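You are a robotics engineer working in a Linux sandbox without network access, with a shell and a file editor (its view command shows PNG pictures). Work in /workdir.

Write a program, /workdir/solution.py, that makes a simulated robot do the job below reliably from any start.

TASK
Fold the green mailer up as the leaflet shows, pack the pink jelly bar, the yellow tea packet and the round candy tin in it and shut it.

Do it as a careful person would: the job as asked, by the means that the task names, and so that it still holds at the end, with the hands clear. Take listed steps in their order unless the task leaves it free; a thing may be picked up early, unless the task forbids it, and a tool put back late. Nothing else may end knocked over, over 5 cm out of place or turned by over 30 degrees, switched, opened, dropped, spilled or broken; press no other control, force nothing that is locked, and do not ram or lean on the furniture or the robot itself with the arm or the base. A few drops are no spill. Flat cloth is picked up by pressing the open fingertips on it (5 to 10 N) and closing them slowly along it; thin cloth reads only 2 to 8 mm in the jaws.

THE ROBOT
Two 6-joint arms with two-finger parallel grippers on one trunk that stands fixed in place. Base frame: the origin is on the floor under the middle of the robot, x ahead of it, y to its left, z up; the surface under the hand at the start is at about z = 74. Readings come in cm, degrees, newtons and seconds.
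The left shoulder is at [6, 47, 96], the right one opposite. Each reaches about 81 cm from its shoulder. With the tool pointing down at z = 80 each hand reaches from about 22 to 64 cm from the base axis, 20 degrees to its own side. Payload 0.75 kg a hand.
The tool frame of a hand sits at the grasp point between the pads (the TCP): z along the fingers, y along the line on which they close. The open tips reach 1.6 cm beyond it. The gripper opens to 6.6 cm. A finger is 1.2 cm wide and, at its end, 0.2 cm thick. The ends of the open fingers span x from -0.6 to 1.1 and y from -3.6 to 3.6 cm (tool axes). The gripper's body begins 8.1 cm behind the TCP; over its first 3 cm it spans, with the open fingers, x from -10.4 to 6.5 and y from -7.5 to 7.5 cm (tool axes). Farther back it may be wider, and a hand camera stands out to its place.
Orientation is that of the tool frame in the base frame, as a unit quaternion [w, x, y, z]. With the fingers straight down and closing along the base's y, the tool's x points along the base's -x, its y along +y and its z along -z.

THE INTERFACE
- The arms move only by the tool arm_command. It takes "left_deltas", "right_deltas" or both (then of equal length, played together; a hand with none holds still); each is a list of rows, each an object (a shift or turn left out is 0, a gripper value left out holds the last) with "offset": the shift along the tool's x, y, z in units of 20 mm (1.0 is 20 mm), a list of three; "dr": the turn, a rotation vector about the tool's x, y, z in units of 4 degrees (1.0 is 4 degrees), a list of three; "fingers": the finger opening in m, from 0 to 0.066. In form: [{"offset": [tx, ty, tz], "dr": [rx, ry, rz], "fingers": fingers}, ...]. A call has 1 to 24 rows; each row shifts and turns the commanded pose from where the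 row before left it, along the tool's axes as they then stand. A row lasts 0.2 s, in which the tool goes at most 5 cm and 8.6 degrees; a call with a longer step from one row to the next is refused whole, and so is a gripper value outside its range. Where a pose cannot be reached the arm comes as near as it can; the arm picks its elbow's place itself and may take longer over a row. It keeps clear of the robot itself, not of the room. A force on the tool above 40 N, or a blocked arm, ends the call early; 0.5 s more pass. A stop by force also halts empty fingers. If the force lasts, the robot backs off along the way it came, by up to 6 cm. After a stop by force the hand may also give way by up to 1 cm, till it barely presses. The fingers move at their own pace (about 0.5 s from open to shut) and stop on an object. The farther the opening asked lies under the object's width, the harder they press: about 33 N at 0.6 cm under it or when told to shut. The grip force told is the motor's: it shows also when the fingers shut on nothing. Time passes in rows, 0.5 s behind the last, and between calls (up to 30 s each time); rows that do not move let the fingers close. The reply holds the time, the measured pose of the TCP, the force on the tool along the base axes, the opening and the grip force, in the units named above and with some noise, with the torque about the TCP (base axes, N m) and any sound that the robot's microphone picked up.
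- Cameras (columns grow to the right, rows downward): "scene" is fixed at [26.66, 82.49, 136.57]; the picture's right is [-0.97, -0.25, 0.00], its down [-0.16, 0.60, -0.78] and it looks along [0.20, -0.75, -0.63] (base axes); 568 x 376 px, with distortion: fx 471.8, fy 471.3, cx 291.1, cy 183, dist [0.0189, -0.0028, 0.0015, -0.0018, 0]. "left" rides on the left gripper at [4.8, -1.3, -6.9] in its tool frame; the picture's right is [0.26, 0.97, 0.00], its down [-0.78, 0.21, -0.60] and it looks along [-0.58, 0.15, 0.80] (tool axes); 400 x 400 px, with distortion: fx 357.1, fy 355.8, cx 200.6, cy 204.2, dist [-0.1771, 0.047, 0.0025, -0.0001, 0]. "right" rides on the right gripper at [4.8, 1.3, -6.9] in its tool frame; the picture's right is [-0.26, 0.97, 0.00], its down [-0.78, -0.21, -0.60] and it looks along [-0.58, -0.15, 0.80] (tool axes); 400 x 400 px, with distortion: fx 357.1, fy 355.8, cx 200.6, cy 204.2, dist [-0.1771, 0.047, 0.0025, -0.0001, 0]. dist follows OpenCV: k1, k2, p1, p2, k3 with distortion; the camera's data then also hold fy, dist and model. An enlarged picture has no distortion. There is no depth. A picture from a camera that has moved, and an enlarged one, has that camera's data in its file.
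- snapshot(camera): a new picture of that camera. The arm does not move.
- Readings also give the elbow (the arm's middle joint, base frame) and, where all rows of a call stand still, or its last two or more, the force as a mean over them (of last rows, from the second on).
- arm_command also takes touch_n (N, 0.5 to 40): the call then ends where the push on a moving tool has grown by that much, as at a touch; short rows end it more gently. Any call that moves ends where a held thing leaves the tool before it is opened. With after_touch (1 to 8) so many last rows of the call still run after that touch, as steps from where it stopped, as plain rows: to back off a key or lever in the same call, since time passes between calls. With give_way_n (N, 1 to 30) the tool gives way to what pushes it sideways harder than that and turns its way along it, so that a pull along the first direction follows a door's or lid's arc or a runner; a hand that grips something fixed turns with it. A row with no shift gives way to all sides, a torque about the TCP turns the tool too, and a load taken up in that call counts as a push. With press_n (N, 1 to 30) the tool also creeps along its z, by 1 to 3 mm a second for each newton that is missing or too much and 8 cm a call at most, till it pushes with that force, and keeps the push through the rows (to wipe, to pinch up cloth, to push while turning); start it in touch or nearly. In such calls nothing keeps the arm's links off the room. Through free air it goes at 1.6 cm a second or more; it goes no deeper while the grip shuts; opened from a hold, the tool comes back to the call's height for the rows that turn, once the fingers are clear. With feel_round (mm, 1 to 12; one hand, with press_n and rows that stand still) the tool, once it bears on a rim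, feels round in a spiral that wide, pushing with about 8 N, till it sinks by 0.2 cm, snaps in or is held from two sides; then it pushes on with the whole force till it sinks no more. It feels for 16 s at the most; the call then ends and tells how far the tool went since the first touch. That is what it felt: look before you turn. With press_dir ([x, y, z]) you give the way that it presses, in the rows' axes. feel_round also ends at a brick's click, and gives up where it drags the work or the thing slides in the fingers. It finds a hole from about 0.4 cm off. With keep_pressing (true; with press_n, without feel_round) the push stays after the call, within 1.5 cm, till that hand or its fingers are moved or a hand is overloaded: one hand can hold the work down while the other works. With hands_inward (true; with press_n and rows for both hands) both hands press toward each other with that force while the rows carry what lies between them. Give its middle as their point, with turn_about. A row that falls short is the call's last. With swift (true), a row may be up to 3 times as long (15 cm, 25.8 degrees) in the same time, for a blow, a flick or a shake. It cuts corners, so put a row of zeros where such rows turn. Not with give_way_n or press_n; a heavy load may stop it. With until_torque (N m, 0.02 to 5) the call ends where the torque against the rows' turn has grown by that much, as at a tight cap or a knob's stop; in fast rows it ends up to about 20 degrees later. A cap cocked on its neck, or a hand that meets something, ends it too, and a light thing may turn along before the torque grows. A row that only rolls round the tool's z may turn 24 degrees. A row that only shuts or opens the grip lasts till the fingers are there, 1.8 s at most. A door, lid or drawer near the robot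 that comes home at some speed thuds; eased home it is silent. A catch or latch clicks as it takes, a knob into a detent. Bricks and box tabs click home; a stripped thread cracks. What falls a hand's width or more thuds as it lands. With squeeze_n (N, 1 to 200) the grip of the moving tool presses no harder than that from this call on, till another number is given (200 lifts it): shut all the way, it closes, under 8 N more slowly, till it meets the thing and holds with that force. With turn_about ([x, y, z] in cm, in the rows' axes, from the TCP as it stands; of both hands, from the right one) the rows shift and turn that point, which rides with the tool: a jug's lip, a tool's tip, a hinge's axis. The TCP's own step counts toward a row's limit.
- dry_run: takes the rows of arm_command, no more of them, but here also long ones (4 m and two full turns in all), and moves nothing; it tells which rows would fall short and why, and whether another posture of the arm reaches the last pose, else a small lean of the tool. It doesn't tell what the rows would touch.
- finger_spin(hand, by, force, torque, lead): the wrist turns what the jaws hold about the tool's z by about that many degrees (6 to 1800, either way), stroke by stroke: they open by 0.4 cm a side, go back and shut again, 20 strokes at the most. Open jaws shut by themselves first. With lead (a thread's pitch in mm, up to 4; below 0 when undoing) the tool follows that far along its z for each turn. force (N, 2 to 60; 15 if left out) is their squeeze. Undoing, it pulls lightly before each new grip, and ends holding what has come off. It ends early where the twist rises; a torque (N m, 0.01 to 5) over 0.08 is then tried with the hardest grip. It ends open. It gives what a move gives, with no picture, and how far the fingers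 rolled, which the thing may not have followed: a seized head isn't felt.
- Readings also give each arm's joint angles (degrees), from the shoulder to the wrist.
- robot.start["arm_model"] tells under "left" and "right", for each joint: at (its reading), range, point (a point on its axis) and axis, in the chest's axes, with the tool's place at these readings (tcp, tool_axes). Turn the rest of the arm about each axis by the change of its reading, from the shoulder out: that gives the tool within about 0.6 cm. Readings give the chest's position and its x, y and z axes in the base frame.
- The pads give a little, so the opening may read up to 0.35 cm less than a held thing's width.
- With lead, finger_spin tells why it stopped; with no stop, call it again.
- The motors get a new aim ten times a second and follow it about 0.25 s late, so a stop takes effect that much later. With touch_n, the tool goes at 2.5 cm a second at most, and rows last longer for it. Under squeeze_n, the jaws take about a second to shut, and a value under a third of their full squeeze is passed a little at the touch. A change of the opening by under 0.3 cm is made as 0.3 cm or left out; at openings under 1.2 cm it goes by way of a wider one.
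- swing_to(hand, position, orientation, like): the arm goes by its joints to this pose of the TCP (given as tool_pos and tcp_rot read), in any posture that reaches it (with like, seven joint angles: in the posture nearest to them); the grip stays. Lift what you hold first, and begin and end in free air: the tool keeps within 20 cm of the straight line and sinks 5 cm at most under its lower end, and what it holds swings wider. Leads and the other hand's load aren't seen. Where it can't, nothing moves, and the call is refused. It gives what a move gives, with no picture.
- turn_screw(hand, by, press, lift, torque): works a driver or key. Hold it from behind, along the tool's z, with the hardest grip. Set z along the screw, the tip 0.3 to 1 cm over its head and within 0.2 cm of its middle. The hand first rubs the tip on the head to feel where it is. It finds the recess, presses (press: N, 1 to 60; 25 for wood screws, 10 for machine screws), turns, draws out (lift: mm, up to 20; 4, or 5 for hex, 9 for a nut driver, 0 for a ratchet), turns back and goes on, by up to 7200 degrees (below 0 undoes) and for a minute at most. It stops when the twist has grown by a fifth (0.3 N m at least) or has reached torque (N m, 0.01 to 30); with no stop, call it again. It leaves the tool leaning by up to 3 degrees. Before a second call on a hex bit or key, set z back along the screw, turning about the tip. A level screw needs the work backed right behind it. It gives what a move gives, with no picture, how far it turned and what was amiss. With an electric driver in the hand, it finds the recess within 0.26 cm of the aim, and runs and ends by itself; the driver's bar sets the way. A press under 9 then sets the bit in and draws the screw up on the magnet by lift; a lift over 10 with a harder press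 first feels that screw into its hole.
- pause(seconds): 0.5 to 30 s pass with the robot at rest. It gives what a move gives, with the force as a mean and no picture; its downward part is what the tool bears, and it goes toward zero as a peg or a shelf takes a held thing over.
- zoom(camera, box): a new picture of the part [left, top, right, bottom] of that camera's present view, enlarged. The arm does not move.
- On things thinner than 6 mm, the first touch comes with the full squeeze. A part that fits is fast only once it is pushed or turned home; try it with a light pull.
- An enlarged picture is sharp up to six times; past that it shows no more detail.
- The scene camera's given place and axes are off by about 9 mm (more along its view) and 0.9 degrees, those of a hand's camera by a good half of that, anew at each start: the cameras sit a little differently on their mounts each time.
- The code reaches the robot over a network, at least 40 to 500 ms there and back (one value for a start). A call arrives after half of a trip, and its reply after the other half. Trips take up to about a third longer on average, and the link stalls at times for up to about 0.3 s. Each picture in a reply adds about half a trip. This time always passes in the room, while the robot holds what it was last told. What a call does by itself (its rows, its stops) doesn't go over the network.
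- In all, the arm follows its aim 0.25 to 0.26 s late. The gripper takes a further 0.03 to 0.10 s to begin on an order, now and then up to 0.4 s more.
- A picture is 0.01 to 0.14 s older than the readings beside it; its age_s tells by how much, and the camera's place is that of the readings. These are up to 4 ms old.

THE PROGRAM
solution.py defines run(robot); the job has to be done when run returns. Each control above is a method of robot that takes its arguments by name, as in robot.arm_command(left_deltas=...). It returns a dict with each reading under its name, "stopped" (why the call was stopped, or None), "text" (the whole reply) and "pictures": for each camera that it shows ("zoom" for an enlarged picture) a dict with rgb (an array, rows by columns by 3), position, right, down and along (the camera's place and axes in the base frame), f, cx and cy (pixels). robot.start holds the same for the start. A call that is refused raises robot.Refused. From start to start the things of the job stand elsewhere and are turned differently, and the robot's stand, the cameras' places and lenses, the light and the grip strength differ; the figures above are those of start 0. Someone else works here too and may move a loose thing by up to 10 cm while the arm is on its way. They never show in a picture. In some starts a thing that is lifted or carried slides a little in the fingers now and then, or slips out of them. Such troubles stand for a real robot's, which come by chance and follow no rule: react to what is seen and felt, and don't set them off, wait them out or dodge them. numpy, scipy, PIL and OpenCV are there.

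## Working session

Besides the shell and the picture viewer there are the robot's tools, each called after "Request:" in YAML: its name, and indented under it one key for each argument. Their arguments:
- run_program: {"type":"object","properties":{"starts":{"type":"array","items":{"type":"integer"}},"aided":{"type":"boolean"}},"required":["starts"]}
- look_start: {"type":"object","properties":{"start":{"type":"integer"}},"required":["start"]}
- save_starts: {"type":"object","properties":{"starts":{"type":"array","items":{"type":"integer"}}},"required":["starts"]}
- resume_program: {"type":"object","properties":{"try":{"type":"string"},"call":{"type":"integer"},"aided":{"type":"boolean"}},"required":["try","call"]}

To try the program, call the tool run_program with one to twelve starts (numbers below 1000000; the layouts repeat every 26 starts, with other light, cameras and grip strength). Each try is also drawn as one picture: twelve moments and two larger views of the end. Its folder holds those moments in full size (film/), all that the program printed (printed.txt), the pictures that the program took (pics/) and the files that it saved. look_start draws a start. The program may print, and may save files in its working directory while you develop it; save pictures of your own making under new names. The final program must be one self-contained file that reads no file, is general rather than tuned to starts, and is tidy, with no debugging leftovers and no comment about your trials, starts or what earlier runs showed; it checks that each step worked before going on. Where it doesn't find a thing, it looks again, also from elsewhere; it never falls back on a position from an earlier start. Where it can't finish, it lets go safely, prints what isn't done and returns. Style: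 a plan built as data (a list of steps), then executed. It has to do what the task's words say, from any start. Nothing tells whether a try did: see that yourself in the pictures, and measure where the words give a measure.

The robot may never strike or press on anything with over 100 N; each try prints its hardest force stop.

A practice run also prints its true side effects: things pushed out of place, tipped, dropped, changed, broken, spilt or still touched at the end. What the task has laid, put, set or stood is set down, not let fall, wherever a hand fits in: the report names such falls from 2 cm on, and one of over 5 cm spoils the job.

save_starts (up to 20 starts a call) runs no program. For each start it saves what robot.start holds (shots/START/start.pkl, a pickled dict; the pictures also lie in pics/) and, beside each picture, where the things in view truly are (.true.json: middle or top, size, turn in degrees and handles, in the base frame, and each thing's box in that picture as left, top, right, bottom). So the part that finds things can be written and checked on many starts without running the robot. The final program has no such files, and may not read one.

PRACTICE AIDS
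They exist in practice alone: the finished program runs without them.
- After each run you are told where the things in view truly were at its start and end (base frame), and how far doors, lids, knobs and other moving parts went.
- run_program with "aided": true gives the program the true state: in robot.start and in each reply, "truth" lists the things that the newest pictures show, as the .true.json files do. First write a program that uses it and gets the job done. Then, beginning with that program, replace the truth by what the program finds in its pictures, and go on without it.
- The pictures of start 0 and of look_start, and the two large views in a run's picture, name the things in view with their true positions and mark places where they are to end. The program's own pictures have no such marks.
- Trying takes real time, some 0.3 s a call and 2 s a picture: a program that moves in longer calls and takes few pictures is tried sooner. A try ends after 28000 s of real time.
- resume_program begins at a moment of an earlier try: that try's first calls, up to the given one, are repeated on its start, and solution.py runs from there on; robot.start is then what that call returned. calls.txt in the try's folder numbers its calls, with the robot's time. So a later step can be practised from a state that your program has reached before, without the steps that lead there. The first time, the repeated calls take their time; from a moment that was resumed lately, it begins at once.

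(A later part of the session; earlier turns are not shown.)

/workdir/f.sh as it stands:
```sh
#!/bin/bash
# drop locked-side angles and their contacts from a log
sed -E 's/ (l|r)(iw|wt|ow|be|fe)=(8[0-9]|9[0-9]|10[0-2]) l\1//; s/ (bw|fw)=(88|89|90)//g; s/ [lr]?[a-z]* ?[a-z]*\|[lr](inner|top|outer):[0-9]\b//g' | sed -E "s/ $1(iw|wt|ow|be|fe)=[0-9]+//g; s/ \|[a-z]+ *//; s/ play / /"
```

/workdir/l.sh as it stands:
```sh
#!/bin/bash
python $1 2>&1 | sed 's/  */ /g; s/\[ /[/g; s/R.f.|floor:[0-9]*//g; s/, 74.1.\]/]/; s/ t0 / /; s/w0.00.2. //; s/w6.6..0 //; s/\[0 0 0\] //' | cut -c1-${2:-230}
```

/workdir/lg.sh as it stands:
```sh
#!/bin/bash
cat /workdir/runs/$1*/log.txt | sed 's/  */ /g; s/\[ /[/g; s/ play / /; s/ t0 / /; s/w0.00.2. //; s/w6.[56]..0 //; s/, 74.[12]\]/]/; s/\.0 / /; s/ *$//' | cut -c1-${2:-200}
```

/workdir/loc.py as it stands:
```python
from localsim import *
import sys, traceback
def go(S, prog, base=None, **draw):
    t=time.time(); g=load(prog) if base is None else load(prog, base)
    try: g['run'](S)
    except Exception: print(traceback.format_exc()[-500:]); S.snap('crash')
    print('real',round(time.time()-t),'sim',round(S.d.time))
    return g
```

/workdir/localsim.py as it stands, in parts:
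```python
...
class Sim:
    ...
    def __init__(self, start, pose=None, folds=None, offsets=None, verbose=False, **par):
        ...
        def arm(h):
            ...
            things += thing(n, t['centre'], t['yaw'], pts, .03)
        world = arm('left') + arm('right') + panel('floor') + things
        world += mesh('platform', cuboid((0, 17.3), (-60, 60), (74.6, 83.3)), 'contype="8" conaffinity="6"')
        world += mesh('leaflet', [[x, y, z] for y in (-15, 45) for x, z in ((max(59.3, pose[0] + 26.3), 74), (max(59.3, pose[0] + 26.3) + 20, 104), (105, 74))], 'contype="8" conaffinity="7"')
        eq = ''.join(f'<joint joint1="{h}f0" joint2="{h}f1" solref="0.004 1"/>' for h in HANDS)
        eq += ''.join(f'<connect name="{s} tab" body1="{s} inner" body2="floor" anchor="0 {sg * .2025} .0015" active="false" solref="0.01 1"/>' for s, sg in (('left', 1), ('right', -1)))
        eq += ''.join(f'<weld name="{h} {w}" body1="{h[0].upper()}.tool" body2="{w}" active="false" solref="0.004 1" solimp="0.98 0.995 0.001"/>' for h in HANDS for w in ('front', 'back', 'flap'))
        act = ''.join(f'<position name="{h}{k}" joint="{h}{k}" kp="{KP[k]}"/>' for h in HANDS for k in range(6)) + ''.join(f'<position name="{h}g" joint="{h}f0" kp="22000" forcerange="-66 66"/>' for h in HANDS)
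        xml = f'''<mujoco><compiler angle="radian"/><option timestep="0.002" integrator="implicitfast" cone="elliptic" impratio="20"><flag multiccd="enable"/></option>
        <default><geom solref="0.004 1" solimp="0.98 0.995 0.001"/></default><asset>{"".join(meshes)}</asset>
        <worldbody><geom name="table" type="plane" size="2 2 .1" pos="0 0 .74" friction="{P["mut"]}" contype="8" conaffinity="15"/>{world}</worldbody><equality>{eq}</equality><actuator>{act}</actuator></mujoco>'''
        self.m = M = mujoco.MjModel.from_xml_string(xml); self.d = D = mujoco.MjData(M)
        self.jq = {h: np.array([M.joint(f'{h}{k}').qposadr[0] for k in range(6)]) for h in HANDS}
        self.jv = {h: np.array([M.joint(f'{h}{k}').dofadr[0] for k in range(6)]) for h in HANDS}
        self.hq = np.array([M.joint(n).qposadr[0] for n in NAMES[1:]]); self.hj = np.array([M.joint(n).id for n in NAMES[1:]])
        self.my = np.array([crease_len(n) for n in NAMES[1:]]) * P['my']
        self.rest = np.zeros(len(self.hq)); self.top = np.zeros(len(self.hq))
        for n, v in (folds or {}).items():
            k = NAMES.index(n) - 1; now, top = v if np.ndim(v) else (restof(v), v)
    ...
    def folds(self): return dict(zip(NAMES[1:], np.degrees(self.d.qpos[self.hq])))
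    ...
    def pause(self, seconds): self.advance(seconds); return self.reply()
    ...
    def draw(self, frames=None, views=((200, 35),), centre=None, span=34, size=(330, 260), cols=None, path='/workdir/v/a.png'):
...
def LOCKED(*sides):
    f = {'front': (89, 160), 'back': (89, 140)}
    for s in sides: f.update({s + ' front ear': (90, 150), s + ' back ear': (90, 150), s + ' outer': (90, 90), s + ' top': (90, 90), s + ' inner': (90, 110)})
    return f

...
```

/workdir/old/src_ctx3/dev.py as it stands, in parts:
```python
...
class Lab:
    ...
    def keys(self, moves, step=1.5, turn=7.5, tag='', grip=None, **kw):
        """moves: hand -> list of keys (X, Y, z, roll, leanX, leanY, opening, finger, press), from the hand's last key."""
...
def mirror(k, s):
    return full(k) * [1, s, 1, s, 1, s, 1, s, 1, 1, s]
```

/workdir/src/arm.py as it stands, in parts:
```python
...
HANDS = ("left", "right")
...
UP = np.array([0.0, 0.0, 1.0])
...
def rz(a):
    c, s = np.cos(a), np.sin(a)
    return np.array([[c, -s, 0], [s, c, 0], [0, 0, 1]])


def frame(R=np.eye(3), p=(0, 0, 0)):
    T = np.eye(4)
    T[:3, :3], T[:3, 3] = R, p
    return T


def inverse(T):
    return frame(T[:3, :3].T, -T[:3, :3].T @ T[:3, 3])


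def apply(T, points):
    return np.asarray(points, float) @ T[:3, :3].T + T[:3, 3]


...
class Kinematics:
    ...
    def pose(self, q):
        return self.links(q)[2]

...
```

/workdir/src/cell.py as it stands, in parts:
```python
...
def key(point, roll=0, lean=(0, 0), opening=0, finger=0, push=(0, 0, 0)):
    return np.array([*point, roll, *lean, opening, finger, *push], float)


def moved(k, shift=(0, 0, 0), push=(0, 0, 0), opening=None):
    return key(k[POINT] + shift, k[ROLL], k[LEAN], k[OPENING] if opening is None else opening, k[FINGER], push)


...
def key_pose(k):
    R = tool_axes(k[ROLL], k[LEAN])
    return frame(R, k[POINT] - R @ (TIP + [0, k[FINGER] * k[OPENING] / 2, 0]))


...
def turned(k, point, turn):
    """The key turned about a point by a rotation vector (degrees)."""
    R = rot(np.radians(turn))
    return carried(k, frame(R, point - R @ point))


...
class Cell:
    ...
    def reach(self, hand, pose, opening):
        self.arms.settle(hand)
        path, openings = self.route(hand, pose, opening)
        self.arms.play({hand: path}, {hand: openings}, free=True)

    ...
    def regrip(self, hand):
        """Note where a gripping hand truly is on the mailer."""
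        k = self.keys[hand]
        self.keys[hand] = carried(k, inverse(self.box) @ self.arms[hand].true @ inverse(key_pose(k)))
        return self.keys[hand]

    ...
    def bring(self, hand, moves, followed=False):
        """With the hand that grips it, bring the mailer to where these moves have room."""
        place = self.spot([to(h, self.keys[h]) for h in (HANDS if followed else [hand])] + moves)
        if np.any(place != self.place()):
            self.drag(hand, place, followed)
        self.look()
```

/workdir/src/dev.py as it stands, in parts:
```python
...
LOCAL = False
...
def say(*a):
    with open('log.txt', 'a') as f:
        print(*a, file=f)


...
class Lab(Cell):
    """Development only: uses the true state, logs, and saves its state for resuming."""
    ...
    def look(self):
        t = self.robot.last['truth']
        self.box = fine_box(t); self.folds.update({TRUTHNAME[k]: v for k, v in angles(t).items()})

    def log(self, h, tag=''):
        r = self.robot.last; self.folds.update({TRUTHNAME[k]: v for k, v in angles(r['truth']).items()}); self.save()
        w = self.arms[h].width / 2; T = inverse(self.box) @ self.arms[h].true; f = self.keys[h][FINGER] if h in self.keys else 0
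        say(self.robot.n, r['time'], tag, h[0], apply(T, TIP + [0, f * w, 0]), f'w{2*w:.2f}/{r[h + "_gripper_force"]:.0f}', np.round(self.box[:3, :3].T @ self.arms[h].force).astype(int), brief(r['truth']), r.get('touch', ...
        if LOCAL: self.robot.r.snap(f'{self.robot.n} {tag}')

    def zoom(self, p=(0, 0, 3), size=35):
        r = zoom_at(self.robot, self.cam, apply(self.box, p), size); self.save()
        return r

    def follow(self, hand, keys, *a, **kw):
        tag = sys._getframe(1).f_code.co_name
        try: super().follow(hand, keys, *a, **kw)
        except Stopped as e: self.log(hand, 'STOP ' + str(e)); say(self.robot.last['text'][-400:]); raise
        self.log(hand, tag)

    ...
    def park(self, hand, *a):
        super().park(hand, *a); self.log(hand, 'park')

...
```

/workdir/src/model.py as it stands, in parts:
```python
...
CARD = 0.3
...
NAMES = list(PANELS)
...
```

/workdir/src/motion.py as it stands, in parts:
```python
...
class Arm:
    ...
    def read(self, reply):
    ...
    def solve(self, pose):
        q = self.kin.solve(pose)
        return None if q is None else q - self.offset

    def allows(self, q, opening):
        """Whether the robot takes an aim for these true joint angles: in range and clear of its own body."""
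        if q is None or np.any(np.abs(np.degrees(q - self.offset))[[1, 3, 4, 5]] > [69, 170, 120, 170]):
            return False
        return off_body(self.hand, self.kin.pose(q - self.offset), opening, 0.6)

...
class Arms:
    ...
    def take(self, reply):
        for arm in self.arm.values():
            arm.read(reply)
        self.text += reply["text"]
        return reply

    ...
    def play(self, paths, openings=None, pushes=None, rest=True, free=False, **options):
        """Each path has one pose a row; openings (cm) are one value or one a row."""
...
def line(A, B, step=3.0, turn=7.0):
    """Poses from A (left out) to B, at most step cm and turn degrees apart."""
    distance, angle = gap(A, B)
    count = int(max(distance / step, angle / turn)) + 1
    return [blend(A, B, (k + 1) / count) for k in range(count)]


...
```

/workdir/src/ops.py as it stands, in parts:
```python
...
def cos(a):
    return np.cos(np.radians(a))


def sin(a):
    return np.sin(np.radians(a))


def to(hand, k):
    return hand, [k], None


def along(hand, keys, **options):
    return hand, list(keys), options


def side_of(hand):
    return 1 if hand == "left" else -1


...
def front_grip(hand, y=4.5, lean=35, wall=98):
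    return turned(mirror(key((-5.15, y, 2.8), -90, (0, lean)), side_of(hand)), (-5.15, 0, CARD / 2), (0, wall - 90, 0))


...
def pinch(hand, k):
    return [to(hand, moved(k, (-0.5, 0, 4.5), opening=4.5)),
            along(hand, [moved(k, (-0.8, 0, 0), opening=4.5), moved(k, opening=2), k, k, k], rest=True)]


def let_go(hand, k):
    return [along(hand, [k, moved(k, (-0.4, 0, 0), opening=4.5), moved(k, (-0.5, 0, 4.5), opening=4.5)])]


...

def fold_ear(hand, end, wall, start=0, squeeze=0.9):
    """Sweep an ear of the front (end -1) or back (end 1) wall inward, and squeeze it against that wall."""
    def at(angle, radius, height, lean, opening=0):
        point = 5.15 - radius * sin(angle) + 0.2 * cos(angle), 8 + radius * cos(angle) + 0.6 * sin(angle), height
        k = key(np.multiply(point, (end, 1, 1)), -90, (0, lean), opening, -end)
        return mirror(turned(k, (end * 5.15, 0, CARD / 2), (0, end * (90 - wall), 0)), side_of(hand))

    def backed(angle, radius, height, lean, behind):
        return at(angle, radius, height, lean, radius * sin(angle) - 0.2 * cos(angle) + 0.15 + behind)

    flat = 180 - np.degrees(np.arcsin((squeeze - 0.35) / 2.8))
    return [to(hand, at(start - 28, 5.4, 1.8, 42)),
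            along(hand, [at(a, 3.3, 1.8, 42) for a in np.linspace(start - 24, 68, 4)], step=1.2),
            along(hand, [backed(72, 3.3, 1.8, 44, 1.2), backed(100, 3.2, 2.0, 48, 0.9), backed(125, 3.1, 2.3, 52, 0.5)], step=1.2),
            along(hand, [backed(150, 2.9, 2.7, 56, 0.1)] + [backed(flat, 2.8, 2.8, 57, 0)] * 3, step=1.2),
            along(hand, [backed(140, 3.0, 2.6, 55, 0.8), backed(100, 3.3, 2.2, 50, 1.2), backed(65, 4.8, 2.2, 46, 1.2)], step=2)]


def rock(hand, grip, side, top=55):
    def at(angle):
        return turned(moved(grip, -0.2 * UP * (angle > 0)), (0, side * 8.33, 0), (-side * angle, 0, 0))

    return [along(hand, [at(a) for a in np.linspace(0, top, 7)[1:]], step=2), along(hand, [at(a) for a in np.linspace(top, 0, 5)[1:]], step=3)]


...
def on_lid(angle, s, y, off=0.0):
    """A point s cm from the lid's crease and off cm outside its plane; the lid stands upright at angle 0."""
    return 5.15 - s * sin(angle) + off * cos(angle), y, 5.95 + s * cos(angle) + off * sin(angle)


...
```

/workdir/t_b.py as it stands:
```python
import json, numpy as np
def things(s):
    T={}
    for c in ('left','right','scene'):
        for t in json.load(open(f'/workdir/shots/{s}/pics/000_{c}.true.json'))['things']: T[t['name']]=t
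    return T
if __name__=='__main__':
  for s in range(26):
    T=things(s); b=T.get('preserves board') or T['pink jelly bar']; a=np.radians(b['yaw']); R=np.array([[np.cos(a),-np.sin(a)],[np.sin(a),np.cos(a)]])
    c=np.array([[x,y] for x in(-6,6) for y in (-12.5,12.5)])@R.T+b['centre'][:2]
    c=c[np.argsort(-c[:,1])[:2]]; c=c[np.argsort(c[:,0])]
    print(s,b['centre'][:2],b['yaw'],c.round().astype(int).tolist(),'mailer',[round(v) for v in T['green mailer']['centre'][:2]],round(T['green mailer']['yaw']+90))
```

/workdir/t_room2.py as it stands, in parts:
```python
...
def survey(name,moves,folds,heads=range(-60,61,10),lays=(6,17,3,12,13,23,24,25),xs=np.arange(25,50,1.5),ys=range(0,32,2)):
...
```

Request:
resume_program:
  try: "048_start6"
  call: 163
  aided: true

```text
start 6: the program ran to its end; ended at 445 s after 17 calls; force stops 0; side effects: none; picture: runs/050_start6/film.png
truly, at the start (base frame, cm): green mailer middle [32.1, 3.1, 74.1], turned -98.0 degrees; pink jelly bar middle [38.9, -23.8, 75.8], turned -78.0 degrees; green mailer inside top [32.5, 3.0, 74.3], turned -98.0 degrees; yellow tea packet middle [46.3, -22.3, 75.8], turned -78.0 degrees; round candy tin middle [30.6, -25.5, 75.8], turned -78.0 degrees; preserves board middle [38.3, -24.0, 74.4], turned -78.0 degrees; green mailer back wall middle [40.1, 2.0, 74.1], turned to -0.0 degrees (shut 90.0, open 0.0); green mailer left back ear middle [41.3, 12.1, 74.1], turned to 0.0 degrees (shut 90.0, open 0.0); green mailer front wall middle [24.2, 4.2, 74.1], turned to -0.0 degrees (shut 90.0, open 0.0); green mailer left outer wall middle [33.6, 14.2, 74.1], turned to -0.0 degrees (shut 90.0, open 0.0); green mailer right inner wall middle [29.7, -14.4, 74.1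], turned to -0.0 degrees (shut 90.0, open 0.0); green mailer right back ear middle [38.5, -8.1, 74.1], turned to 0.0 degrees (shut 90.0, open 0.0); green mailer right outer wall middle [30.6, -8.1, 74.1], turned to -0.0 degrees (shut 90.0, open 0.0); green mailer lid middle [47.9, 0.9, 74.1], turned to -0.0 degrees (shut 90.0, open 0.0); green mailer left wall top middle [34.1, 17.4, 74.1], turned to -0.0 degrees (shut 90.0, open 0.0); green mailer left front ear middle [25.7, 14.3, 74.1], turned to -0.0 degrees (shut 90.0, open 0.0)
truly, at the end (base frame, cm): green mailer middle [36.4, 7.7, 74.1], turned -89.0 degrees; pink jelly bar middle [38.9, -23.8, 75.8], turned -78.0 degrees; green mailer inside top [36.8, 7.7, 74.3], turned -89.0 degrees; yellow tea packet middle [46.3, -22.3, 75.8], turned -78.0 degrees; round candy tin middle [30.6, -25.5, 75.8], turned -78.0 degrees; preserves board middle [38.3, -24.0, 74.4], turned -78.0 degrees; green mailer right lid wing middle [42.9, -1.6, 84.8], turned to 0.1 degrees (shut 90.0, open 0.0); green mailer right wall top middle [36.5, -0.3, 80.0], turned to 81.0 degrees (shut 90.0, open 0.0); green mailer right front ear middle [33.6, -0.3, 76.9], turned to 89.4 degrees (shut 90.0, open 0.0); green mailer right outer wall middle [36.5, -0.7, 77.1], turned to 89.6 degrees (shut 90.0, open 0.0); green mailer right inner wall middle [36.5, 0.1, 77.2], turned to 98.2 degrees (shut 90.0, open 0.0); green mailer right back ear middle [39.4, -0.3, 76.9], turned to 89.4 degrees (shut 90.0, open 0.0); green mailer left lid wing middle [42.4, 17.0, 84.9], turned to 10.2 degrees (shut 90.0, open 0.0); green mailer left wall top middle [36.3, 15.7, 80.0], turned to 79.7 degrees (shut 90.0, open 0.0); green mailer tuck flap middle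 [44.6, 7.8, 92.1], turned to 0.0 degrees (shut 90.0, open 0.0); green mailer left outer wall middle [36.3, 16.0, 77.1], turned to 89.6 degrees (shut 90.0, open 0.0)
truly, parts that move: green mailer back wall turns from 90 (shut) to 0 (open) degrees: -0 at the start, -0 to 89.6 on the way, 89.6 at the end; green mailer left back ear turns from 90 (shut) to 0 (open) degrees: 0 at the start, 0 to 0 on the way, 0 at the end; green mailer front wall turns from 90 (shut) to 0 (open) degrees: -0 at the start, -0 to 89.5 on the way, 89 at the end; green mailer left outer wall turns from 90 (shut) to 0 (open) degrees: -0 at the start, -0 to 89.6 on the way, 89.6 at the end; green mailer right inner wall turns from 90 (shut) to 0 (open) degrees: -0 at the start, -0 to 109 on the way, 98.2 at the end; green mailer right back ear turns from 90 (shut) to 0 (open) degrees: 0 at the start, 0 to 90.1 on the way, 89.4 at the end; green mailer right outer wall turns from 90 (shut) to 0 (open) degrees: -0 at the start, -0 to 90.4 on the way, 89.6 at the end; green mailer lid turns from 90 (shut) to 0 (open) degrees: -0 at the start, -14 to -0 on the way, -13.6 at the end
```

```bash
cd /workdir && ./lg.sh 050 220 | ./f.sh l
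```

```text
164 410.4 r [-0.21 -3.62 5.75] w5.12/0 [-8 -16 5] [36.2, 7.6, 74.4] -89w=10 l=-14 rbe=90 rfe=90 riw=10 row=90 rwt=88
165 413.2 r [-0.42 -5.16 1.6 ] w3.15/1 [-10 -16 -1] [36.4, 7.8, 74.3] -89 t1w=10 l=-14 rbe=90 rfe=90 riw=56 row=90 rwt=99
166 415.3 r [-0.8 -7.36 2.34] w0.94/16 [9 19 -12] [36.4, 7.6, 74.6] -91 t2w=10 l=-14 rbe=90 rfe=90 riw=109 row=90 rwt=71
167 416.4 r [-0.96 -7.52 2.68] w0.94/17 [12 24 -14] [36.4, 7.4, 74.7] -91 t4w=10 l=-14 rbe=90 rfe=90 riw=109 row=90 rwt=71
168 418.4 r [-1.06 -7.44 1.72] w0.94/16 [-1 0 17] [36.3, 7.5, 74.3] -92 t1w=10 l=-14 rbe=90 rfe=90 riw=105 row=90 rwt=75
169 420.2 r [-0.32 -7.06 1.83] w1.39/1 [-13 -23 4] [36.5, 7.8, 74.4] -89 t1w=10 l=-14 rbe=90 rfe=90 riw=98 row=90 rwt=81 CLICK
170 423 r [-0.87 -7.27 2.4 ] w0.97/17 [9 16 -11] [36.6, 7.7, 74.6] -90.0 t3w=10 l=-14 rbe=90 rfe=90 riw=99 row=90 rwt=81
171 424.1 r [-1.03 -7.43 2.65] w0.97/17 [13 25 -12] [36.5, 7.5, 74.8] -91 t4w=10 l=-14 rbe=90 rfe=90 riw=99 row=90 rwt=81
172 425.9 r [-1.06 -7.34 1.84] w0.97/17 [-3 -2 18] [36.3, 7.6, 74.3] -91 t1w=10 l=-14 rbe=90 rfe=90 riw=99 row=90 rwt=81
173 427.8 r [-0.62 -6.22 8.47] w3.15/0 [0 -1 -8] [36.4, 7.7, 74.4] -90 t2 l=-14 rbe=89 rfe=89 riw=98 row=90 rwt=81
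175 435.6 park r [-9.03 -40.64 24.3 ] [7 5 3] [36.4, 7.8, 74.4] -90 t2w=10 l=-14 rbe=89 rfe=89 riw=98 row=90 rwt=81
176 438 l [-5.83 2.3 6.86] w4.54/0 [-1 0 -8] [36.4, 7.7] -89.0w=10 l=-14 rbe=89 rfe=89 riw=98 row=90 rwt=81
177 443.3 park l [-12.56 44.58 20.21] [7 4 0] [36.4, 7.7] -89w=10 l=-14 rbe=89 rfe=89 riw=98 row=90 rwt=81
179 445.4 l [-12.56 44.58 20.21] [7 4 0] [36.4, 7.7] -89w=10 rbe=89 rfe=89 riw=98 row=90 rwt=81
```

```bash
cd /workdir
python - <<'EOF'
s=open('/workdir/src/ops.py').read()
old=s[s.index("def fold_ear"):s.index("def rock")]
new='''def fold_in(hand, end, hinge, heights, leans, pivot, tilt, start, most):
    """Sweep an ear or a wing inward, and squeeze it against the panel that it hangs on. That panel stands at
    the front (end -1) or back (end 1), tilted outward about a pivot this high."""
    def at(angle, radius, behind=None):
        height, lean = (np.interp(angle, (70, 165), ends) for ends in (heights, leans))
        depth = radius * sin(angle) - 0.2 * cos(angle)
        point = end * (5.15 - depth), hinge + radius * cos(angle) + 0.6 * sin(angle), height
        k = key(point, -90, (0, lean), 0 if behind is None else depth + 0.15 + behind, -end)
        return mirror(turned(k, (end * 5.15, 0, pivot), (0, end * tilt, 0)), side_of(hand))

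    return [to(hand, at(start - 28, 5.4)),
            along(hand, [at(a, 3.3) for a in np.linspace(start - 24, 68, 4)], step=1.2),
            along(hand, [at(72, 3.3, 1.2), at(100, 3.2, 0.9), at(125, 3.1, 0.5)], step=1.2),
            along(hand, [at(min(150, most), 2.9, 0.1)] + [at(most, 2.8, 0)] * 3, step=1.2),
            along(hand, [at(140, 3.0, 0.8), at(100, 3.3, 1.2), at(65, 5.3, 1.2)], step=2)]


def fold_ear(hand, end, wall, start=0, most=169):
    return fold_in(hand, end, 8.0, (1.8, 2.8), (42, 57), CARD / 2, 90 - wall, start, most)


def fold_wing(hand, lid, start=0, most=160):
    return fold_in(hand, 1, 7.2, (11.0, 11.5), (62, 70), 5.95, -lid, start, most)


'''
s=s.replace(old,new)
s+='''

def on_flap(lid, flap, d, y, off=0.0):
    x, _, z = on_lid(lid, 9.85, y)
    return x - d * sin(lid + flap) + off * cos(lid + flap), y, z + d * cos(lid + flap) + off * sin(lid + flap)


def fold_flap(hand, lid, most=112):
    def at(angle, y=4.2, opening=0):
        k = key((5.15, y, 5.95 + 9.85 + 2.8), -90, (0, 82), opening)
        k = turned(turned(k, (5.15, 0, 5.95 + 9.85), (0, -angle, 0)), (5.15, 0, 5.95), (0, -lid, 0))
        return mirror(k, side_of(hand))

    back = 0.56 * most - 6
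    return [to(hand, at(0, 9.5, 5)), along(hand, [at(0, opening=5), at(0, opening=2), at(0), at(0)], rest=True),
            along(hand, [at(a) for a in np.linspace(0, most, 9)[1:]]),
            along(hand, [at(a) for a in np.linspace(most, back, 4)[1:]] + [at(back, opening=3), at(back, 9.5, 3)], step=2)]


def lid_grip(hand, lid, flap, d=3.0, s=6.5, off=0.15, y=2.5):
    """One fingertip on the flap and the other on the lid."""
    front, back = np.array(on_flap(lid, flap, d, y, off)), np.array(on_lid(lid, s, y, off))
    x, _, z = back - front
    k = key(front, -90, (0, 15), np.hypot(x, z), -1)
    return mirror(turned(k, front, (0, -np.degrees(np.arctan2(z, x)), 0)), side_of(hand))


def tip_lid(hand, lid, most=50):
    def at(angle, off=0.4):
        return mirror(key(on_lid(angle, 7.5, 4.0, off), -90, (28 - 0.5 * angle, 35)), side_of(hand))

    return [to(hand, at(lid, 2.5)), along(hand, [at(a) for a in np.linspace(lid, most, 6)], step=1.5),
            along(hand, [at(most * 0.6), at(most * 0.3, 1.2)], step=2)]


def shut_lid(hand, lid, flap):
    def at(*place, **options):
        return lid_grip(hand, *place, **options)

    return [to(hand, at(lid, flap, 2.4, 7.2, 1.2)),
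            along(hand, [at(lid, flap, 2.6, 7.0), at(lid + 8, 80), at(42, 100), at(50, 118)], step=1.0),
            along(hand, [at(56, 120), at(62, 118, 2.6), at(68, 110, 2.2)], step=0.8),
            along(hand, [at(74, 100, 1.0), moved(at(74, 100, 0.2, 7.0), (-0.5, 0, 0.8))], step=0.8)]


def press_lid(hand, lid):
    def at(angle, off=0.15, push=0):
        return mirror(key(on_lid(angle, 8, 1.5, off), -90, (0, 15), 0, 0, (0, 0, -push)), side_of(hand))

    return [along(hand, [at(lid)] * 2), along(hand, [at(85), at(92, push=3), at(93, push=6)], step=0.6), along(hand, [at(90), at(90, 4)])]


def item_key(y, z, opening):
    return key((1.2, y, z), 180, (-12, 0), opening)
'''
open('/workdir/src/ops.py','w').write(s)
s=open('/workdir/src/dev.py').read()
s+='''
    def pack(self, name, y, z):
        """Aided."""
        t = [t for t in self.robot.last['truth'] if t['name'] == name][0]
        width = t['size'][1]; hand = 'right'; arm = self.arms[hand]
        down = item_key(y, z + 0.55, 0)
        options = []
        for flip in (0, 180):
            G = frame(rz(np.radians(t['yaw'] + flip)), (*t['centre'][:2], t['centre'][2] - 0.9 + 0.45)) @ key_pose(moved(item_key(0, 0, 0), (-1.2, 0, 0)))
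            q = arm.kin.solve(G)
            if arm.allows(q, 6.6): options.append((abs(q[5] - arm.kin.solve(self.box @ key_pose(down))[5]), G))
        G = min(options, key=lambda o: o[0])[1]
        w = min(width + 2.2, 6.6)
        self.reach(hand, frame(p=3.5 * UP) @ G, w)
        self.arms.play({hand: line(frame(p=3.5 * UP) @ G, G, 1.2)}, {hand: w}); self.log(hand, 'at item')
        self.arms.play({hand: [G] * 2}, {hand: 0}, rest=False, squeeze_n=4); self.log(hand, 'gripped')
        for _ in range(3):
            if arm.width < width + 0.1: break
            self.arms.take(self.robot.pause(seconds=1)); self.log(hand, 'waited')
        self.arms.play({hand: line(G, frame(p=10 * UP) @ G, 2)}, rest=False); self.log(hand, 'lifted')
        above = moved(down, (0, 0, 9 - z))
        top = self.box @ key_pose(above)
        q0, q1 = arm.q + arm.offset, arm.kin.solve(top)
        self.arms.play({hand: [arm.kin.pose(q) for q in np.linspace(q0, q1, 16)[1:]]}); self.keys[hand] = above; self.log(hand, 'carried')
        self.follow(hand, [down], rest=True)
        self.follow(hand, [moved(down, opening=width + 0.7)] * 5, squeeze_n=200)
        self.follow(hand, [moved(above, opening=width + 0.7)], step=2.5)
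        say([(t['name'], apply(inverse(self.box), t['centre']), t['yaw']) for t in self.robot.last['truth'] if t['name'] == name])
'''
open('/workdir/src/dev.py','w').write(s)
EOF
cat > src/x_22.py <<'EOF'
def run(robot):
    c = Lab(robot, 6, ('050_start6', 179)); c.look()
    c.folds.update({'lid': -14, 'flap': 0})
    c.pack('pink jelly bar', 2.3, 0.3); c.park('right'); c.look()
    c.pack('yellow tea packet', -2.35, 0.3); c.park('right'); c.look()
    c.pack('round candy tin', 0, 2.1); c.park('right'); c.look(); c.zoom()
    G = front_grip('right', 1.5, 35, 89)
    c.play(pinch('right', G)); c.look(); c.regrip('right')
    M = fold_flap('left', c.folds['lid']); c.bring('right', M); c.play(M); c.look()
    M = fold_wing('left', c.folds['lid'], c.folds['left wing']); c.bring('right', M); c.play(M); c.park('left'); c.look(); c.zoom()
    c.play(let_go('right', c.keys['right'])); c.park('right'); c.look()
    G = front_grip('left', 1.5, 35, 89)
    c.play(pinch('left', G)); c.look(); c.regrip('left')
    M = fold_wing('right', c.folds['lid'], c.folds['right wing']); c.bring('left', M); c.play(M); c.look()
    M = tip_lid('right', c.folds['lid']); c.bring('left', M); c.play(M); c.look()
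    c.bring('left', shut_lid('left', c.folds['lid'], c.folds['flap']))
    c.park('right'); c.play(let_go('left', c.keys['left'])); c.look(); c.zoom()
    c.play(shut_lid('left', c.folds['lid'], c.folds['flap'])); c.look()
    c.play(press_lid('left', c.folds['lid']))
    c.park('left'); c.zoom()
    if not LOCAL: c.zoom(); r = c.robot.pause(seconds=5); c.log('left')
EOF
cat > t_l1.py <<'EOF'
from loc import *
S=Sim(6,pose=(36.4,7.7,1),folds={**LOCKED('left','right'),'left wing':(10,0),'lid':(-14,0)})
for n,v in (('lid',-14),('left wing',10)): S.rest[NAMES.index(n)-1]=v
go(S,'ops x_22')
S.draw(S.frames[-24::2],views=((250,25),),cols=4,size=(300,240))
EOF
cat > g.sh <<'EOF'
#!/bin/bash
# drop the locked tray's angles and contacts from a log
sed -E 's/ [lr](iw|wt|ow|be|fe)=[0-9]+//g; s/ (bw|fw)=(88|89|90)//g; s/[lr](back|front) ear\|[lr](inner|outer|top)(:[0-9]+)? ?//g; s/ play / /; s/pink jelly bar/jelly/g; s/yellow tea packet/tea/g; s/round candy tin/tin/g; s/[LR].f.\|front:[0-3] ?//g; s/(floor|jelly|tin)\|(jelly|tea|tin) ?//g'
EOF
chmod +x g.sh; ./l.sh t_l1.py 500 | ./g.sh | cut -c1-200
```

```text
Traceback (most recent call last):
 File "/workdir/loc.py", line 5, in go
 try: g['run'](S)
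 ~~~~~~~~^^^
 File "prog", line 1269, in run
 File "prog", line 1020, in pack
TypeError: 'NoneType' object is not subscriptable

real 1 sim 4
```

```bash
cd /workdir && cat > t_r3.py <<'EOF'
from t_room2 import *
K=c.arms['right'].kin; print(K.upper,K.fore,K.wrist,K.shoulder)
L={k:v[0] for k,v in LOCKED('left','right').items()}; L['lid']=-14
for lean in (12,20,26):
    M=[to('right',key((1.2,y,z),180,(-lean,0),5)) for y in (-2.35,2.3) for z in (0.8,9)]
    survey(f'pack {lean}',M,L,lays=(6,17,3,12,13,23,24,25))
for lay in range(26):
    t=things(lay); print(lay,[(n[0],np.round(t[n]['centre'][:2]).astype(int).tolist()) for n in ITEMS if n in t],[t[n]['yaw'] for n in ITEMS if n in t][:1],end='; ')
EOF
python t_r3.py
```

```text
30.585140182775035 29.996873170382273 19.980545538097804 [  6. -47.  96.]
pack 12 6:3.5[35,0,30] | 17:0.8[31,8,50][right-reach,right-roll,right-body] | 3:2.1[34,4,40] | 12:0.8[31,8,50][right-reach,right-roll,right-body] | 13:1.2[32,6,40][card-board,right-reach,right-body] | 23:1.2[32,6,40][right-reach,right-body] | 24:0.1[35,0,-50][card-board,right-reach,right-board] | 25:1.7[35,2,20]
pack 20 6:4.4[38,0,30] | 17:1.3[32,8,50][card-board,right-roll,right-body] | 3:2.3[35,6,40] | 12:1.8[37,6,40] | 13:1.5[34,8,40] | 23:1.8[34,6,40] | 24:1.1[35,8,40][card-board,edge,right-reach] | 25:2.5[37,4,40]
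pack 26 6:5.2[40,0,30] | 17:1.6[34,10,50] | 3:2.9[37,6,40] | 12:2.3[35,8,40] | 13:2.2[35,8,40] | 23:2.4[35,8,40] | 24:1.2[35,10,40][edge,right-reach] | 25:3.2[37,6,40]
0 [('p', [45, -14]), ('y', [53, -14]), ('r', [37, -15])] [-87.0]; 1 [('p', [42, -24]), ('y', [49, -24]), ('r', [33, -24])] [-90.0]; 2 [('p', [40, -14]), ('y', [47, -13]), ('r', [31, -16])] [-79.0]; 3 [('p', [50, -10]), ('y', [43, -12]), ('r', [58, -6])] [112.0]; 4 [('p', [44, -19]), ('y', [51, -19]), ('r', [35, -20])] [-87.0]; 5 [('p', [34, -19]), ('y', [36, -26]), ('r', [32, -11])] [-167.0]; 6 [('p', [39, -24]), ('y', [46, -22]), ('r', [31, -26])] [-78.0]; 7 [('p', [44, -22]), ('y', [36, -22]), ('r', [52, -21])] [93.0]; 8 [('p', [44, -28]), ('y', [52, -25]), ('r', [36, -30])] [-73.0]; 9 [('p', [39, -17]), ('y', [32, -17]), ('r', [48, -18])] [88.0]; 10 [('p', [37, -17]), ('y', [45, -18]), ('r', [29, -17])] [-93.0]; 11 [('p', [42, -28]), ('y', [44, -20]), ('r', [40, -36])] [-12.0]; 12 [('p', [38, -13]), ('y', [45, -16]), ('r', [30, -9])] [-115.0]; 13 [('p', [38, -11]), ('y', [44, -8]), ('r', [30, -15])] [-63.0]; 14 [('p', [44, -27]), ('y', [37, -24]), ('r', [52, -29])] [71.0]; 15 [('p', [37, -24]), ('y', [44, -24]), ('r', [28, -24])] [-90.0]; 16 [('p', [36, -24]), ('y', [44, -23]), ('r', [28, -26])] [-82.0]; 17 [('p', [40, -9]), ('y', [48, -8]), ('r', [32, -10])] [-85.0]; 18 [('p', [40, -19]), ('y', [48, -18]), ('r', [32, -20])] [-83.0]; 19 [('p', [36, -32]), ('y', [43, -35]), ('r', [28, -29])] [-109.0]; 20 [('p', [38, -22]), ('y', [46, -20]), ('r', [30, -24])] [-75.0]; 21 [('p', [42, -23]), ('y', [49, -26]), ('r', [34, -21])] [-107.0]; 22 [('p', [37, -20]), ('y', [44, -20]), ('r', [28, -20])] [-90.0]; 23 [('p', [37, -13]), ('y', [44, -9]), ('r', [29, -16])] [-66.0]; 24 [('p', [47, -10]), ('y', [54, -10]),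 ('r', [38, -10])] [-90.0]; 25 [('p', [52, -11]), ('y', [59, -9]), ('r', [44, -14])] [-74.0]; 
```

```bash
cd /workdir && sed -i 's/return key((1.2, y, z), 180, (-12, 0), opening)/return key((1.2, y, z), 180, (-22, 0), opening)/' src/ops.py && python - <<'EOF'
s=open('/workdir/src/x_22.py').read()
s=s.replace("""    c.pack('pink""","""    c.play(pinch('left', front_grip('left', 1.5, 35, 89))); c.look(); c.regrip('left')
    c.bring('left', [to('right', item_key(y, z, 5)) for y in (-2.35, 2.3) for z in (0.8, 9)])
    c.play(let_go('left', c.keys['left'])); c.park('left'); c.look()
    c.pack('pink""")
open('/workdir/src/x_22.py','w').write(s)
EOF
./l.sh t_l1.py 500 | ./g.sh | cut -c1-200
```

```text
4 10.9 to l [-5.71 1.5 7.3 ] w4.50/0 [36.75, 7.74] -88.7 llw=10 l=-14 
5 15.6 l [-5.19 1.5 2.8 ] w0.34/2 [4 0 0] [36.69, 7.76] -88.8 llw=10 l=-14 L.f0|front:4 
spot [36. 0. 0.] {}
6 18.6 dragged l [-5.22 1.38 2.79] w0.35/2 [4 0 0] [35.99, 0.01] -89.9 llw=10 l=-14 L.f0|front:4 
7 21.0 l [-5.71 1.36 7.3 ] w4.50/0 [35.99, 0.06] -89.6 llw=10 l=-14 3 3 
8 26.2 park l [-12.11 52.01 20.22] [36.05, 0.1] -90.0 llw=10 l=-14 
10 32.9 at item r [3.29 -24.71 1.34] w5.60/0 [36.12, 0.15] -90.5 llw=10 l=-14 
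11 34.1 gripped r [3.3 -24.7 1.33] w3.95/0 [36.14, 0.15] -90.6 llw=10 l=-14 
12 35.1 waited r [3.31 -24.71 1.33] w3.40/4 [36.15, 0.16] -90.6 llw=10 l=-14 R.f0|jelly:4 R.f1|jelly:4 
13 37.1 lifted r [3.31 -24.66 11.33] w3.40/4 [36.17, 0.17] -90.8 llw=10 l=-14 R.f0|jelly:4 R.f1|jelly:4 
14 41.5 carried r [1.17 2.28 9.49] w3.40/4 [37.21, 1.18] -80.2 llw=10 l=-14 R.f0|jelly:4 R.f1|jelly:4 jelly|rwing:1 
15 44.1 pack r [1.27 2.31 0.99] w3.40/4 [0 0 1] [37.08, 1.18] -80.5 llw=10 l=-14 R.f0|jelly:4 R.f1|jelly:4 
16 47.6 pack r [1.29 2.35 0.97] w4.10/0 [1 0 1] [37.01, 1.14] -80.5 llw=10 l=-14 R.f0|jelly:33 R.f1|jelly:33 
17 49.2 pack r [1.2 2.34 9.61] w4.10/0 [37.01, 1.13] -80.6 llw=10 l=-14 
[('jelly', array([1.5 , 2.29, 1.2 ]), np.float64(0.05817126588844342))]
19 56.8 park r [-8.32 -30.1 24.23] [37.05, 1.17] -80.9 llw=10 l=-14 
21 63.9 at item r [5.09 -24.95 1.35] [37.12, 1.2] -81.0 llw=10 l=-14 R.d405|rwing 
22 65.1 gripped r [5.1 -24.94 1.33] w4.95/0 [37.13, 1.19] -81.0 llw=10 l=-14 R.d405|rwing 
23 66.1 waited r [5.11 -24.96 1.33] w4.40/4 [37.14, 1.19] -80.9 llw=10 l=-14 R.d405|rwing R.f0|tea:4 R.f1|tea:4 
24 68.1 lifted r [5.11 -24.93 11.33] w4.40/4 [37.15, 1.2] -81.0 llw=10 l=-14 R.d405|rwing R.f0|tea:4 R.f1|tea:4 
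25 72.5 carried r [1.18 -2.37 9.5 ] w4.40/4 [37.52, 2.02] -74.9 llw=10 l=-14 R.f0|tea:5 R.f1|tea:4 rwing|tea:1 
26 75.1 pack r [1.25 -2.33 0.96] w4.40/4 [0 0 1] [37.54, 1.98] -74.9 llw=10 l=-14 R.f0|front:4 R.f0|rinner:2 R.f0|tea:5 R.f1|jelly:2 R.f1|tea:5 :2 
27 79.4 pack r [1.29 -2.25 0.96] w5.10/0 [0 0 1] [37.65, 1.7] -75.3 llw=10 l=-14 R.f0|rinner R.f0|tea:33 R.f1|jelly R.f1|tea:33 :1 
28 81.0 pack r [1.18 -2.29 9.59] w5.10/0 [37.68, 1.71] -75.6 llw=10 l=-14 
[('tea', array([1.34, -2.53, 1.2 ]), np.float64(8.997533075827558))]
30 88.8 park r [-14.1 -29.32 24.23] [37.92, 1.86] -77.0 llw=10 l=-14 
32 95.5 at item r [-11.62 -28.96 1.35] [38.12, 1.97] -78.3 llw=10 l=-14 
33 96.7 gripped r [-11.61 -28.95 1.34] w5.00/2 [38.16, 1.99] -78.5 llw=10 l=-14 R.f1|tin 
34 98.7 lifted r [-11.61 -28.92 11.32] w4.99/4 [38.23, 2.03] -78.9 llw=10 l=-14 R.f0|tin:4 R.f1|tin:4 
35 103.1 carried r [1.17 -0.01 9.5 ] w4.99/4 [38.37, 2.1] -79.8 llw=10 l=-14 R.f0|tin:4 R.f1|tin:4 
36 105.5 pack r [1.15 -0.04 2.57] w4.99/4 [38.44, 2.14] -80.2 llw=10 l=-14 R.f0|tin:4 R.f1|tin:4 
37 109.8 pack r [1.15 -0.03 2.54] w5.70/0 [38.65, 2.2] -81.2 llw=10 l=-14 R.f0|tin:33 R.f1|tin:33 :1 :1 
38 111.4 pack r [1.2 0.04 9.6 ] w5.70/0 [38.75, 2.21] -81.7 llw=10 l=-14 
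[('tin', array([1.57, -0.17, 3. ]), np.float64(11.308859332969856))]
40 119.4 park r [-17.05 -28.76 24.23] [39.27, 2.27] -84.2 llw=10 l=-14 
42 124.8 to r [-5.69 -1.5 7.3 ] w4.50/0 [39.63, 2.3] -85.9 llw=10 l=-14 :1 
43 129.5 r [-5.16 -1.51 2.82] w0.39/2 [4 0 0] [39.46, 2.26] -86.8 llw=10 l=-14 R.f1|front:4 :1 :1 
spot [38.46 0.76 3.16] {'left-roll': -0.3}
44 131.7 dragged r [-5.29 -1.69 2.81] w0.40/2 [4 0 0] [38.43, 0.79] -86.8 llw=10 l=-14 R.f1|front:4 
46 138.3 to l [8.28 9.5 18.2 ] w5.00/0 [38.46, 0.8] -87.0 llw=10 l=-14 R.f1|front:4 
47 143.9 l [8.31 4.19 18.19] w0.40/2 [4 0 -1] [38.46, 0.79] -87.0 llw=10 l=-13 L.f0|flap:4 R.f1|front:4 
left joint limit [-30.21 31.78 107.15 -117.12 61.94 -179.94]
48 146.0 STOP a hand fell short l [6.08 4.14 18. ] w0.40/2 [4 0 2] [38.51, 0.76] -87.3 f=39 llw=10 l=-11 L.f0|flap:4 R.f1|front:4 
left hand out of reach: row 7
Traceback (most recent call last):
 File "/workdir/loc.py", line 5, in go
 try: g['run'](S)
 ~~~~~~~~^^^
 File "prog", line 1277, in run
 File "prog", line 628, in play
 File "prog", line 990, in follow
 File "prog", line 613, in follow
 File "prog", line 439, in play
Stopped: a hand fell short

real 33 sim 146
```

```bash
cd /workdir && python - <<'EOF'
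s=open('/workdir/localsim.py').read()
s=s.replace("""</worldbody><equality>""","""</worldbody><contact>{excl}</contact><equality>""")
s=s.replace("""        xml = f'''<mujoco>""","""        excl = ''.join(f'<exclude body1="{s_} {a}" body2="{b}"/>' for s_ in HANDS if (folds or {}).get(s_ + ' inner') == (90, 110) for a, bs in (('front ear', ('inner', 'outer', 'top')), ('back ear', ('inner', 'outer', 'top')), ('inner', ('floor', 'front', 'back')), ('outer', ('front', 'back'))) for b in [x if x in ('floor', 'front', 'back') else f'{s_} {x}' for x in bs])
        xml = f'''<mujoco>""")
open('/workdir/localsim.py','w').write(s)
s=open('/workdir/src/ops.py').read()
s=s.replace("k = key((5.15, y, 5.95 + 9.85 + 2.8), -90, (0, 82), opening)","k = key((5.15, y, 5.95 + 9.85 + 2.8), 90, (0, 82), opening)")
open('/workdir/src/ops.py','w').write(s)
EOF
./l.sh t_l1.py 500 | ./g.sh | cut -c1-200 | tail -n +32
```

```text
37 110.0 pack r [1.15 -0.03 2.54] w5.70/0 [38.34, 2.35] -81.2 llw=10 l=-14 R.f0|tin:33 R.f1|tin:33 :1 
38 111.6 pack r [1.2 0.04 9.6 ] w5.70/0 [38.44, 2.37] -81.7 llw=10 l=-14 
[('tin', array([1.78, -0.3 , 3. ]), np.float64(11.497025745981215))]
40 119.6 park r [-16.87 -28.96 24.23] [38.95, 2.48] -84.3 llw=10 l=-14 
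42 125.0 to r [-5.69 -1.5 7.3 ] w4.50/0 [39.33, 2.55] -86.1 llw=10 l=-14 
43 129.7 r [-5.17 -1.51 2.81] w0.41/2 [4 0 1] [39.09, 2.53] -87.1 llw=10 l=-14 R.f1|front:4 
spot [39.09 2.53 2.9 ] {}
44 135.3 to l [8.28 9.5 18.2 ] w5.00/0 [39.09, 2.53] -87.1 llw=10 l=-14 R.f1|front:4 :1 
45 140.9 l [8.31 4.19 18.19] w0.39/2 [4 0 -1] [39.1, 2.53] -87.1 llw=10 l=-14 L.f1|flap:4 R.f1|front:4 
46 144.9 l [4.68 4.15 15.17] w0.40/2 [-2 0 4] [39.14, 2.51] -87.4 f=109 llw=-6 l=-10 L.f0|lwing:1 L.f1|flap:5 R.f1|front:4 
47 149.7 l [5.71 9.5 17.55] w3.00/0 [39.15, 2.52] -87.3 f=56 llw=6 l=-14 L.f0|flap:39 L.f0|lwing:1 L.f1|flap:32 R.f1|front:4 
spot [39.15 2.52 2.7 ] {}
48 155.4 to l [8.5 11.99 10.27] [39.15, 2.53] -87.3 f=56 llw=6 l=-14 R.f1|front:4 :1 
49 157.8 l [3.92 9.24 11.52] [1 1 0] [39.11, 2.54, 74.36] -87.1 t2 bw=94 f=56 fw=91 llw=19 l=-4 L.f0|lwing:2 L.f1|lwing:2 R.f1|front:4 
50 160.0 l [4.32 6.16 11.75] w3.29/0 [2 2 0] [39.05, 2.57, 74.44] -86.8 t3 bw=95 f=56 fw=92 llw=18 L.f0|lwing:1 L.f1|lwing:5 L.f1|lid:2 R.f1|front:4 
51 161.8 l [5.71 4.97 11.57] w1.28/0 [1 1 0] [39.06, 2.57, 74.31] -86.8 t1 bw=93 f=56 fw=91 llw=18 l=-4 L.f1|lwing:3 L.f1|lid:2 R.f1|front:4 
52 163.8 l [2.29 9.98 12.18] w6.05/0 [2 0 0] [38.96, 2.64, 74.48] -86.1 t3 bw=96 f=56 fw=92 llw=19 l=1 L.f1|lwing:4 L.f1|lid R.f1|front:4 floor|rback ear:1 
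53 169.1 park l [-13.2 46.85 20.23] [39.03, 2.59] -86.9 f=56 llw=6 l=-14 L.f1|lwing:3 R.f1|front:4 :1 
55 171.5 r [-5.72 -1.79 7.31] w4.50/0 [39.06, 2.84] -85.1 f=56 llw=6 l=-14 1 8 :1 
56 176.7 park r [-13.04 -31.92 24.22] [39.44, 2.87] -86.7 f=56 llw=6 l=-14 
57 181.9 to l [-5.7 1.5 7.3] w4.50/0 [39.82, 2.89] -88.5 f=56 llw=6 l=-14 :1 
58 186.5 l [-5.17 1.5 2.81] w0.34/2 [4 0 0] [39.46, 2.91] -87.7 f=56 llw=6 l=-14 L.f0|front:4 :1 
spot [39.46 2.91 2.26] {}
59 191.8 to r [8.96 -11.7 10.21] [39.47, 2.9] -87.7 f=56 llw=6 l=-14 L.f0|front:4 
60 194.2 r [3.86 -9.28 11.48] [1 -1 0] [39.44, 2.89, 74.38] -87.8 t2 bw=94 f=56 fw=91 llw=6 l=-4 rlw=18 L.f0|front:4 R.f0|rwing:3 R.f1|rwing 
61 196.4 r [4.29 -6.19 11.75] w3.29/0 [1 -2 0] [39.4, 2.86, 74.45] -88.1 t3 bw=95 f=56 fw=92 llw=6 rlw=18 L.f0|front:4 R.f0|lid:1 R.f0|rwing:3 R.f1|rwing back|jelly 
62 198.2 r [5.7 -5.01 11.6 ] w1.29/0 [1 -1 0] [39.4, 2.86, 74.33] -88.1 t2 bw=94 f=56 fw=91 llw=6 l=-2 rlw=15 L.f0|front:4 R.f0|lid:2 R.f0|rwing:3 
63 200.2 r [2.23 -9.99 12.16] w6.05/0 [2 0 0] [39.34, 2.77, 74.5] -88.8 t3 bw=96 f=56 fw=92 llw=6 l=4 rlw=15 L.f0|front:4 R.f0|rwing:4 
spot [38. 1.5 -10. ] {}
64 202.7 dragged l [-5.15 1.43 2.82] w0.35/2 [4 0 0] [38.09, 1.54, 74.2] -99.9 bw=92 f=56 llw=6 l=-5 rlw=8 L.f0|front:4 R.f0|rwing:4 
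65 205.9 to r [7.18 -4. 13.6 ] [38.08, 1.54] -100.0 f=56 llw=6 l=-10 rlw=2 L.f0|front:4 R.f0|lid:1 R.f0|rwing :2 
66 208.1 r [2.73 -4.24 12.78] w0.00/19 [9 -7 10] [37.73, 1.4] -102.0 bw=92 f=46 llw=6 l=20 rlw=2 L.d405|flap:2 L.f0|front:4 L.rail|lid:13 R.f0|lid:15 R.f1|lid:5 
67 209.7 r [4.44 -3.99 13.51] [37.81, 1.48] -100.8 f=56 llw=6 l=5 rlw=2 L.body|flap:3 L.d405|flap L.f0|front:4 L.rail|lid:12 R.f0|lid:13 R.f1|lid 
spot [36. 13.5 10. ] {}
68 213.5 dragged l [-5.35 1.33 2.82] w0.35/2 [4 0 0] [35.88, 13.4] -80.3 f=56 llw=6 l=3 rlw=2 L.f0|front:4 R.f0|lid R.f1|lid :2 
69 218.0 park r [-15.3 -41.41 24.22] [35.88, 13.41] -80.3 f=56 llw=6 l=3 rlw=2 L.f0|front:4 
70 220.4 l [-5.72 1.36 7.31] w4.50/0 [35.98, 13.49] -80.1 f=55 llw=6 l=2 rlw=2 4 5 L.rail|flap :1 
72 225.0 to l [3.33 2.51 18.07] w5.59/0 [36.37, 13.51] -81.5 f=56 llw=6 l=3 rlw=2 L.rail|flap :1 
73 228.8 l [-3.23 2.48 9.44] w3.54/0 [-1 0 1] [38.05, 13.5] -82.5 bw=91 f=71 llw=6 l=60 rlw=2 L.f0|lid:2 L.f1|flap:2 :1 :2 
74 230.4 l [-4.11 2.49 7.55] w3.56/0 [0 1 1] [38.38, 13.52] -82.5 bw=93 f=56 llw=6 l=70 rlw=2 L.f0|lid:1 L.f1|flap:1 :2 
75 232.3 l [-4.77 2.38 9.4 ] w2.99/0 [1 0 1] [37.9, 13.63] -79.0 bw=94 f=56 llw=6 l=69 rlw=2 L.f0|lid:3 :1 :2 
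76 233.7 l [-2.2 1.45 9.13] [0 0 1] [38.79, 13.54] -79.8 bw=92 f=56 llw=6 l=68 rlw=2 L.f0|lid:2 L.f1|lid:1 :2 :2 :1 
77 235.9 l [-2.83 1.41 6.19] [-1 3 14] [38.88, 13.55] -79.8 bw=94 f=55 fw=93 llw=1 l=86 L.f0|lid:7 L.f1|lid:7 flap|front:4 :2 front|lid:9 
78 237.7 l [-2.79 1.39 10.04] [38.95, 13.55] -79.7 bw=92 f=56 llw=6 l=66 rlw=2 L.f0|lid:7 L.f1|lid:7 flap|front:4 :2 front|lid:9 ltop|lwing :1 
79 242.3 park l [-6.56 40.37 20.23] [39.44, 13.56] -80.5 f=56 llw=6 l=44 rlw=2 L.f0|flap:1 L.f0|lid L.f1|lid :1 :1 
real 49 sim 242
```

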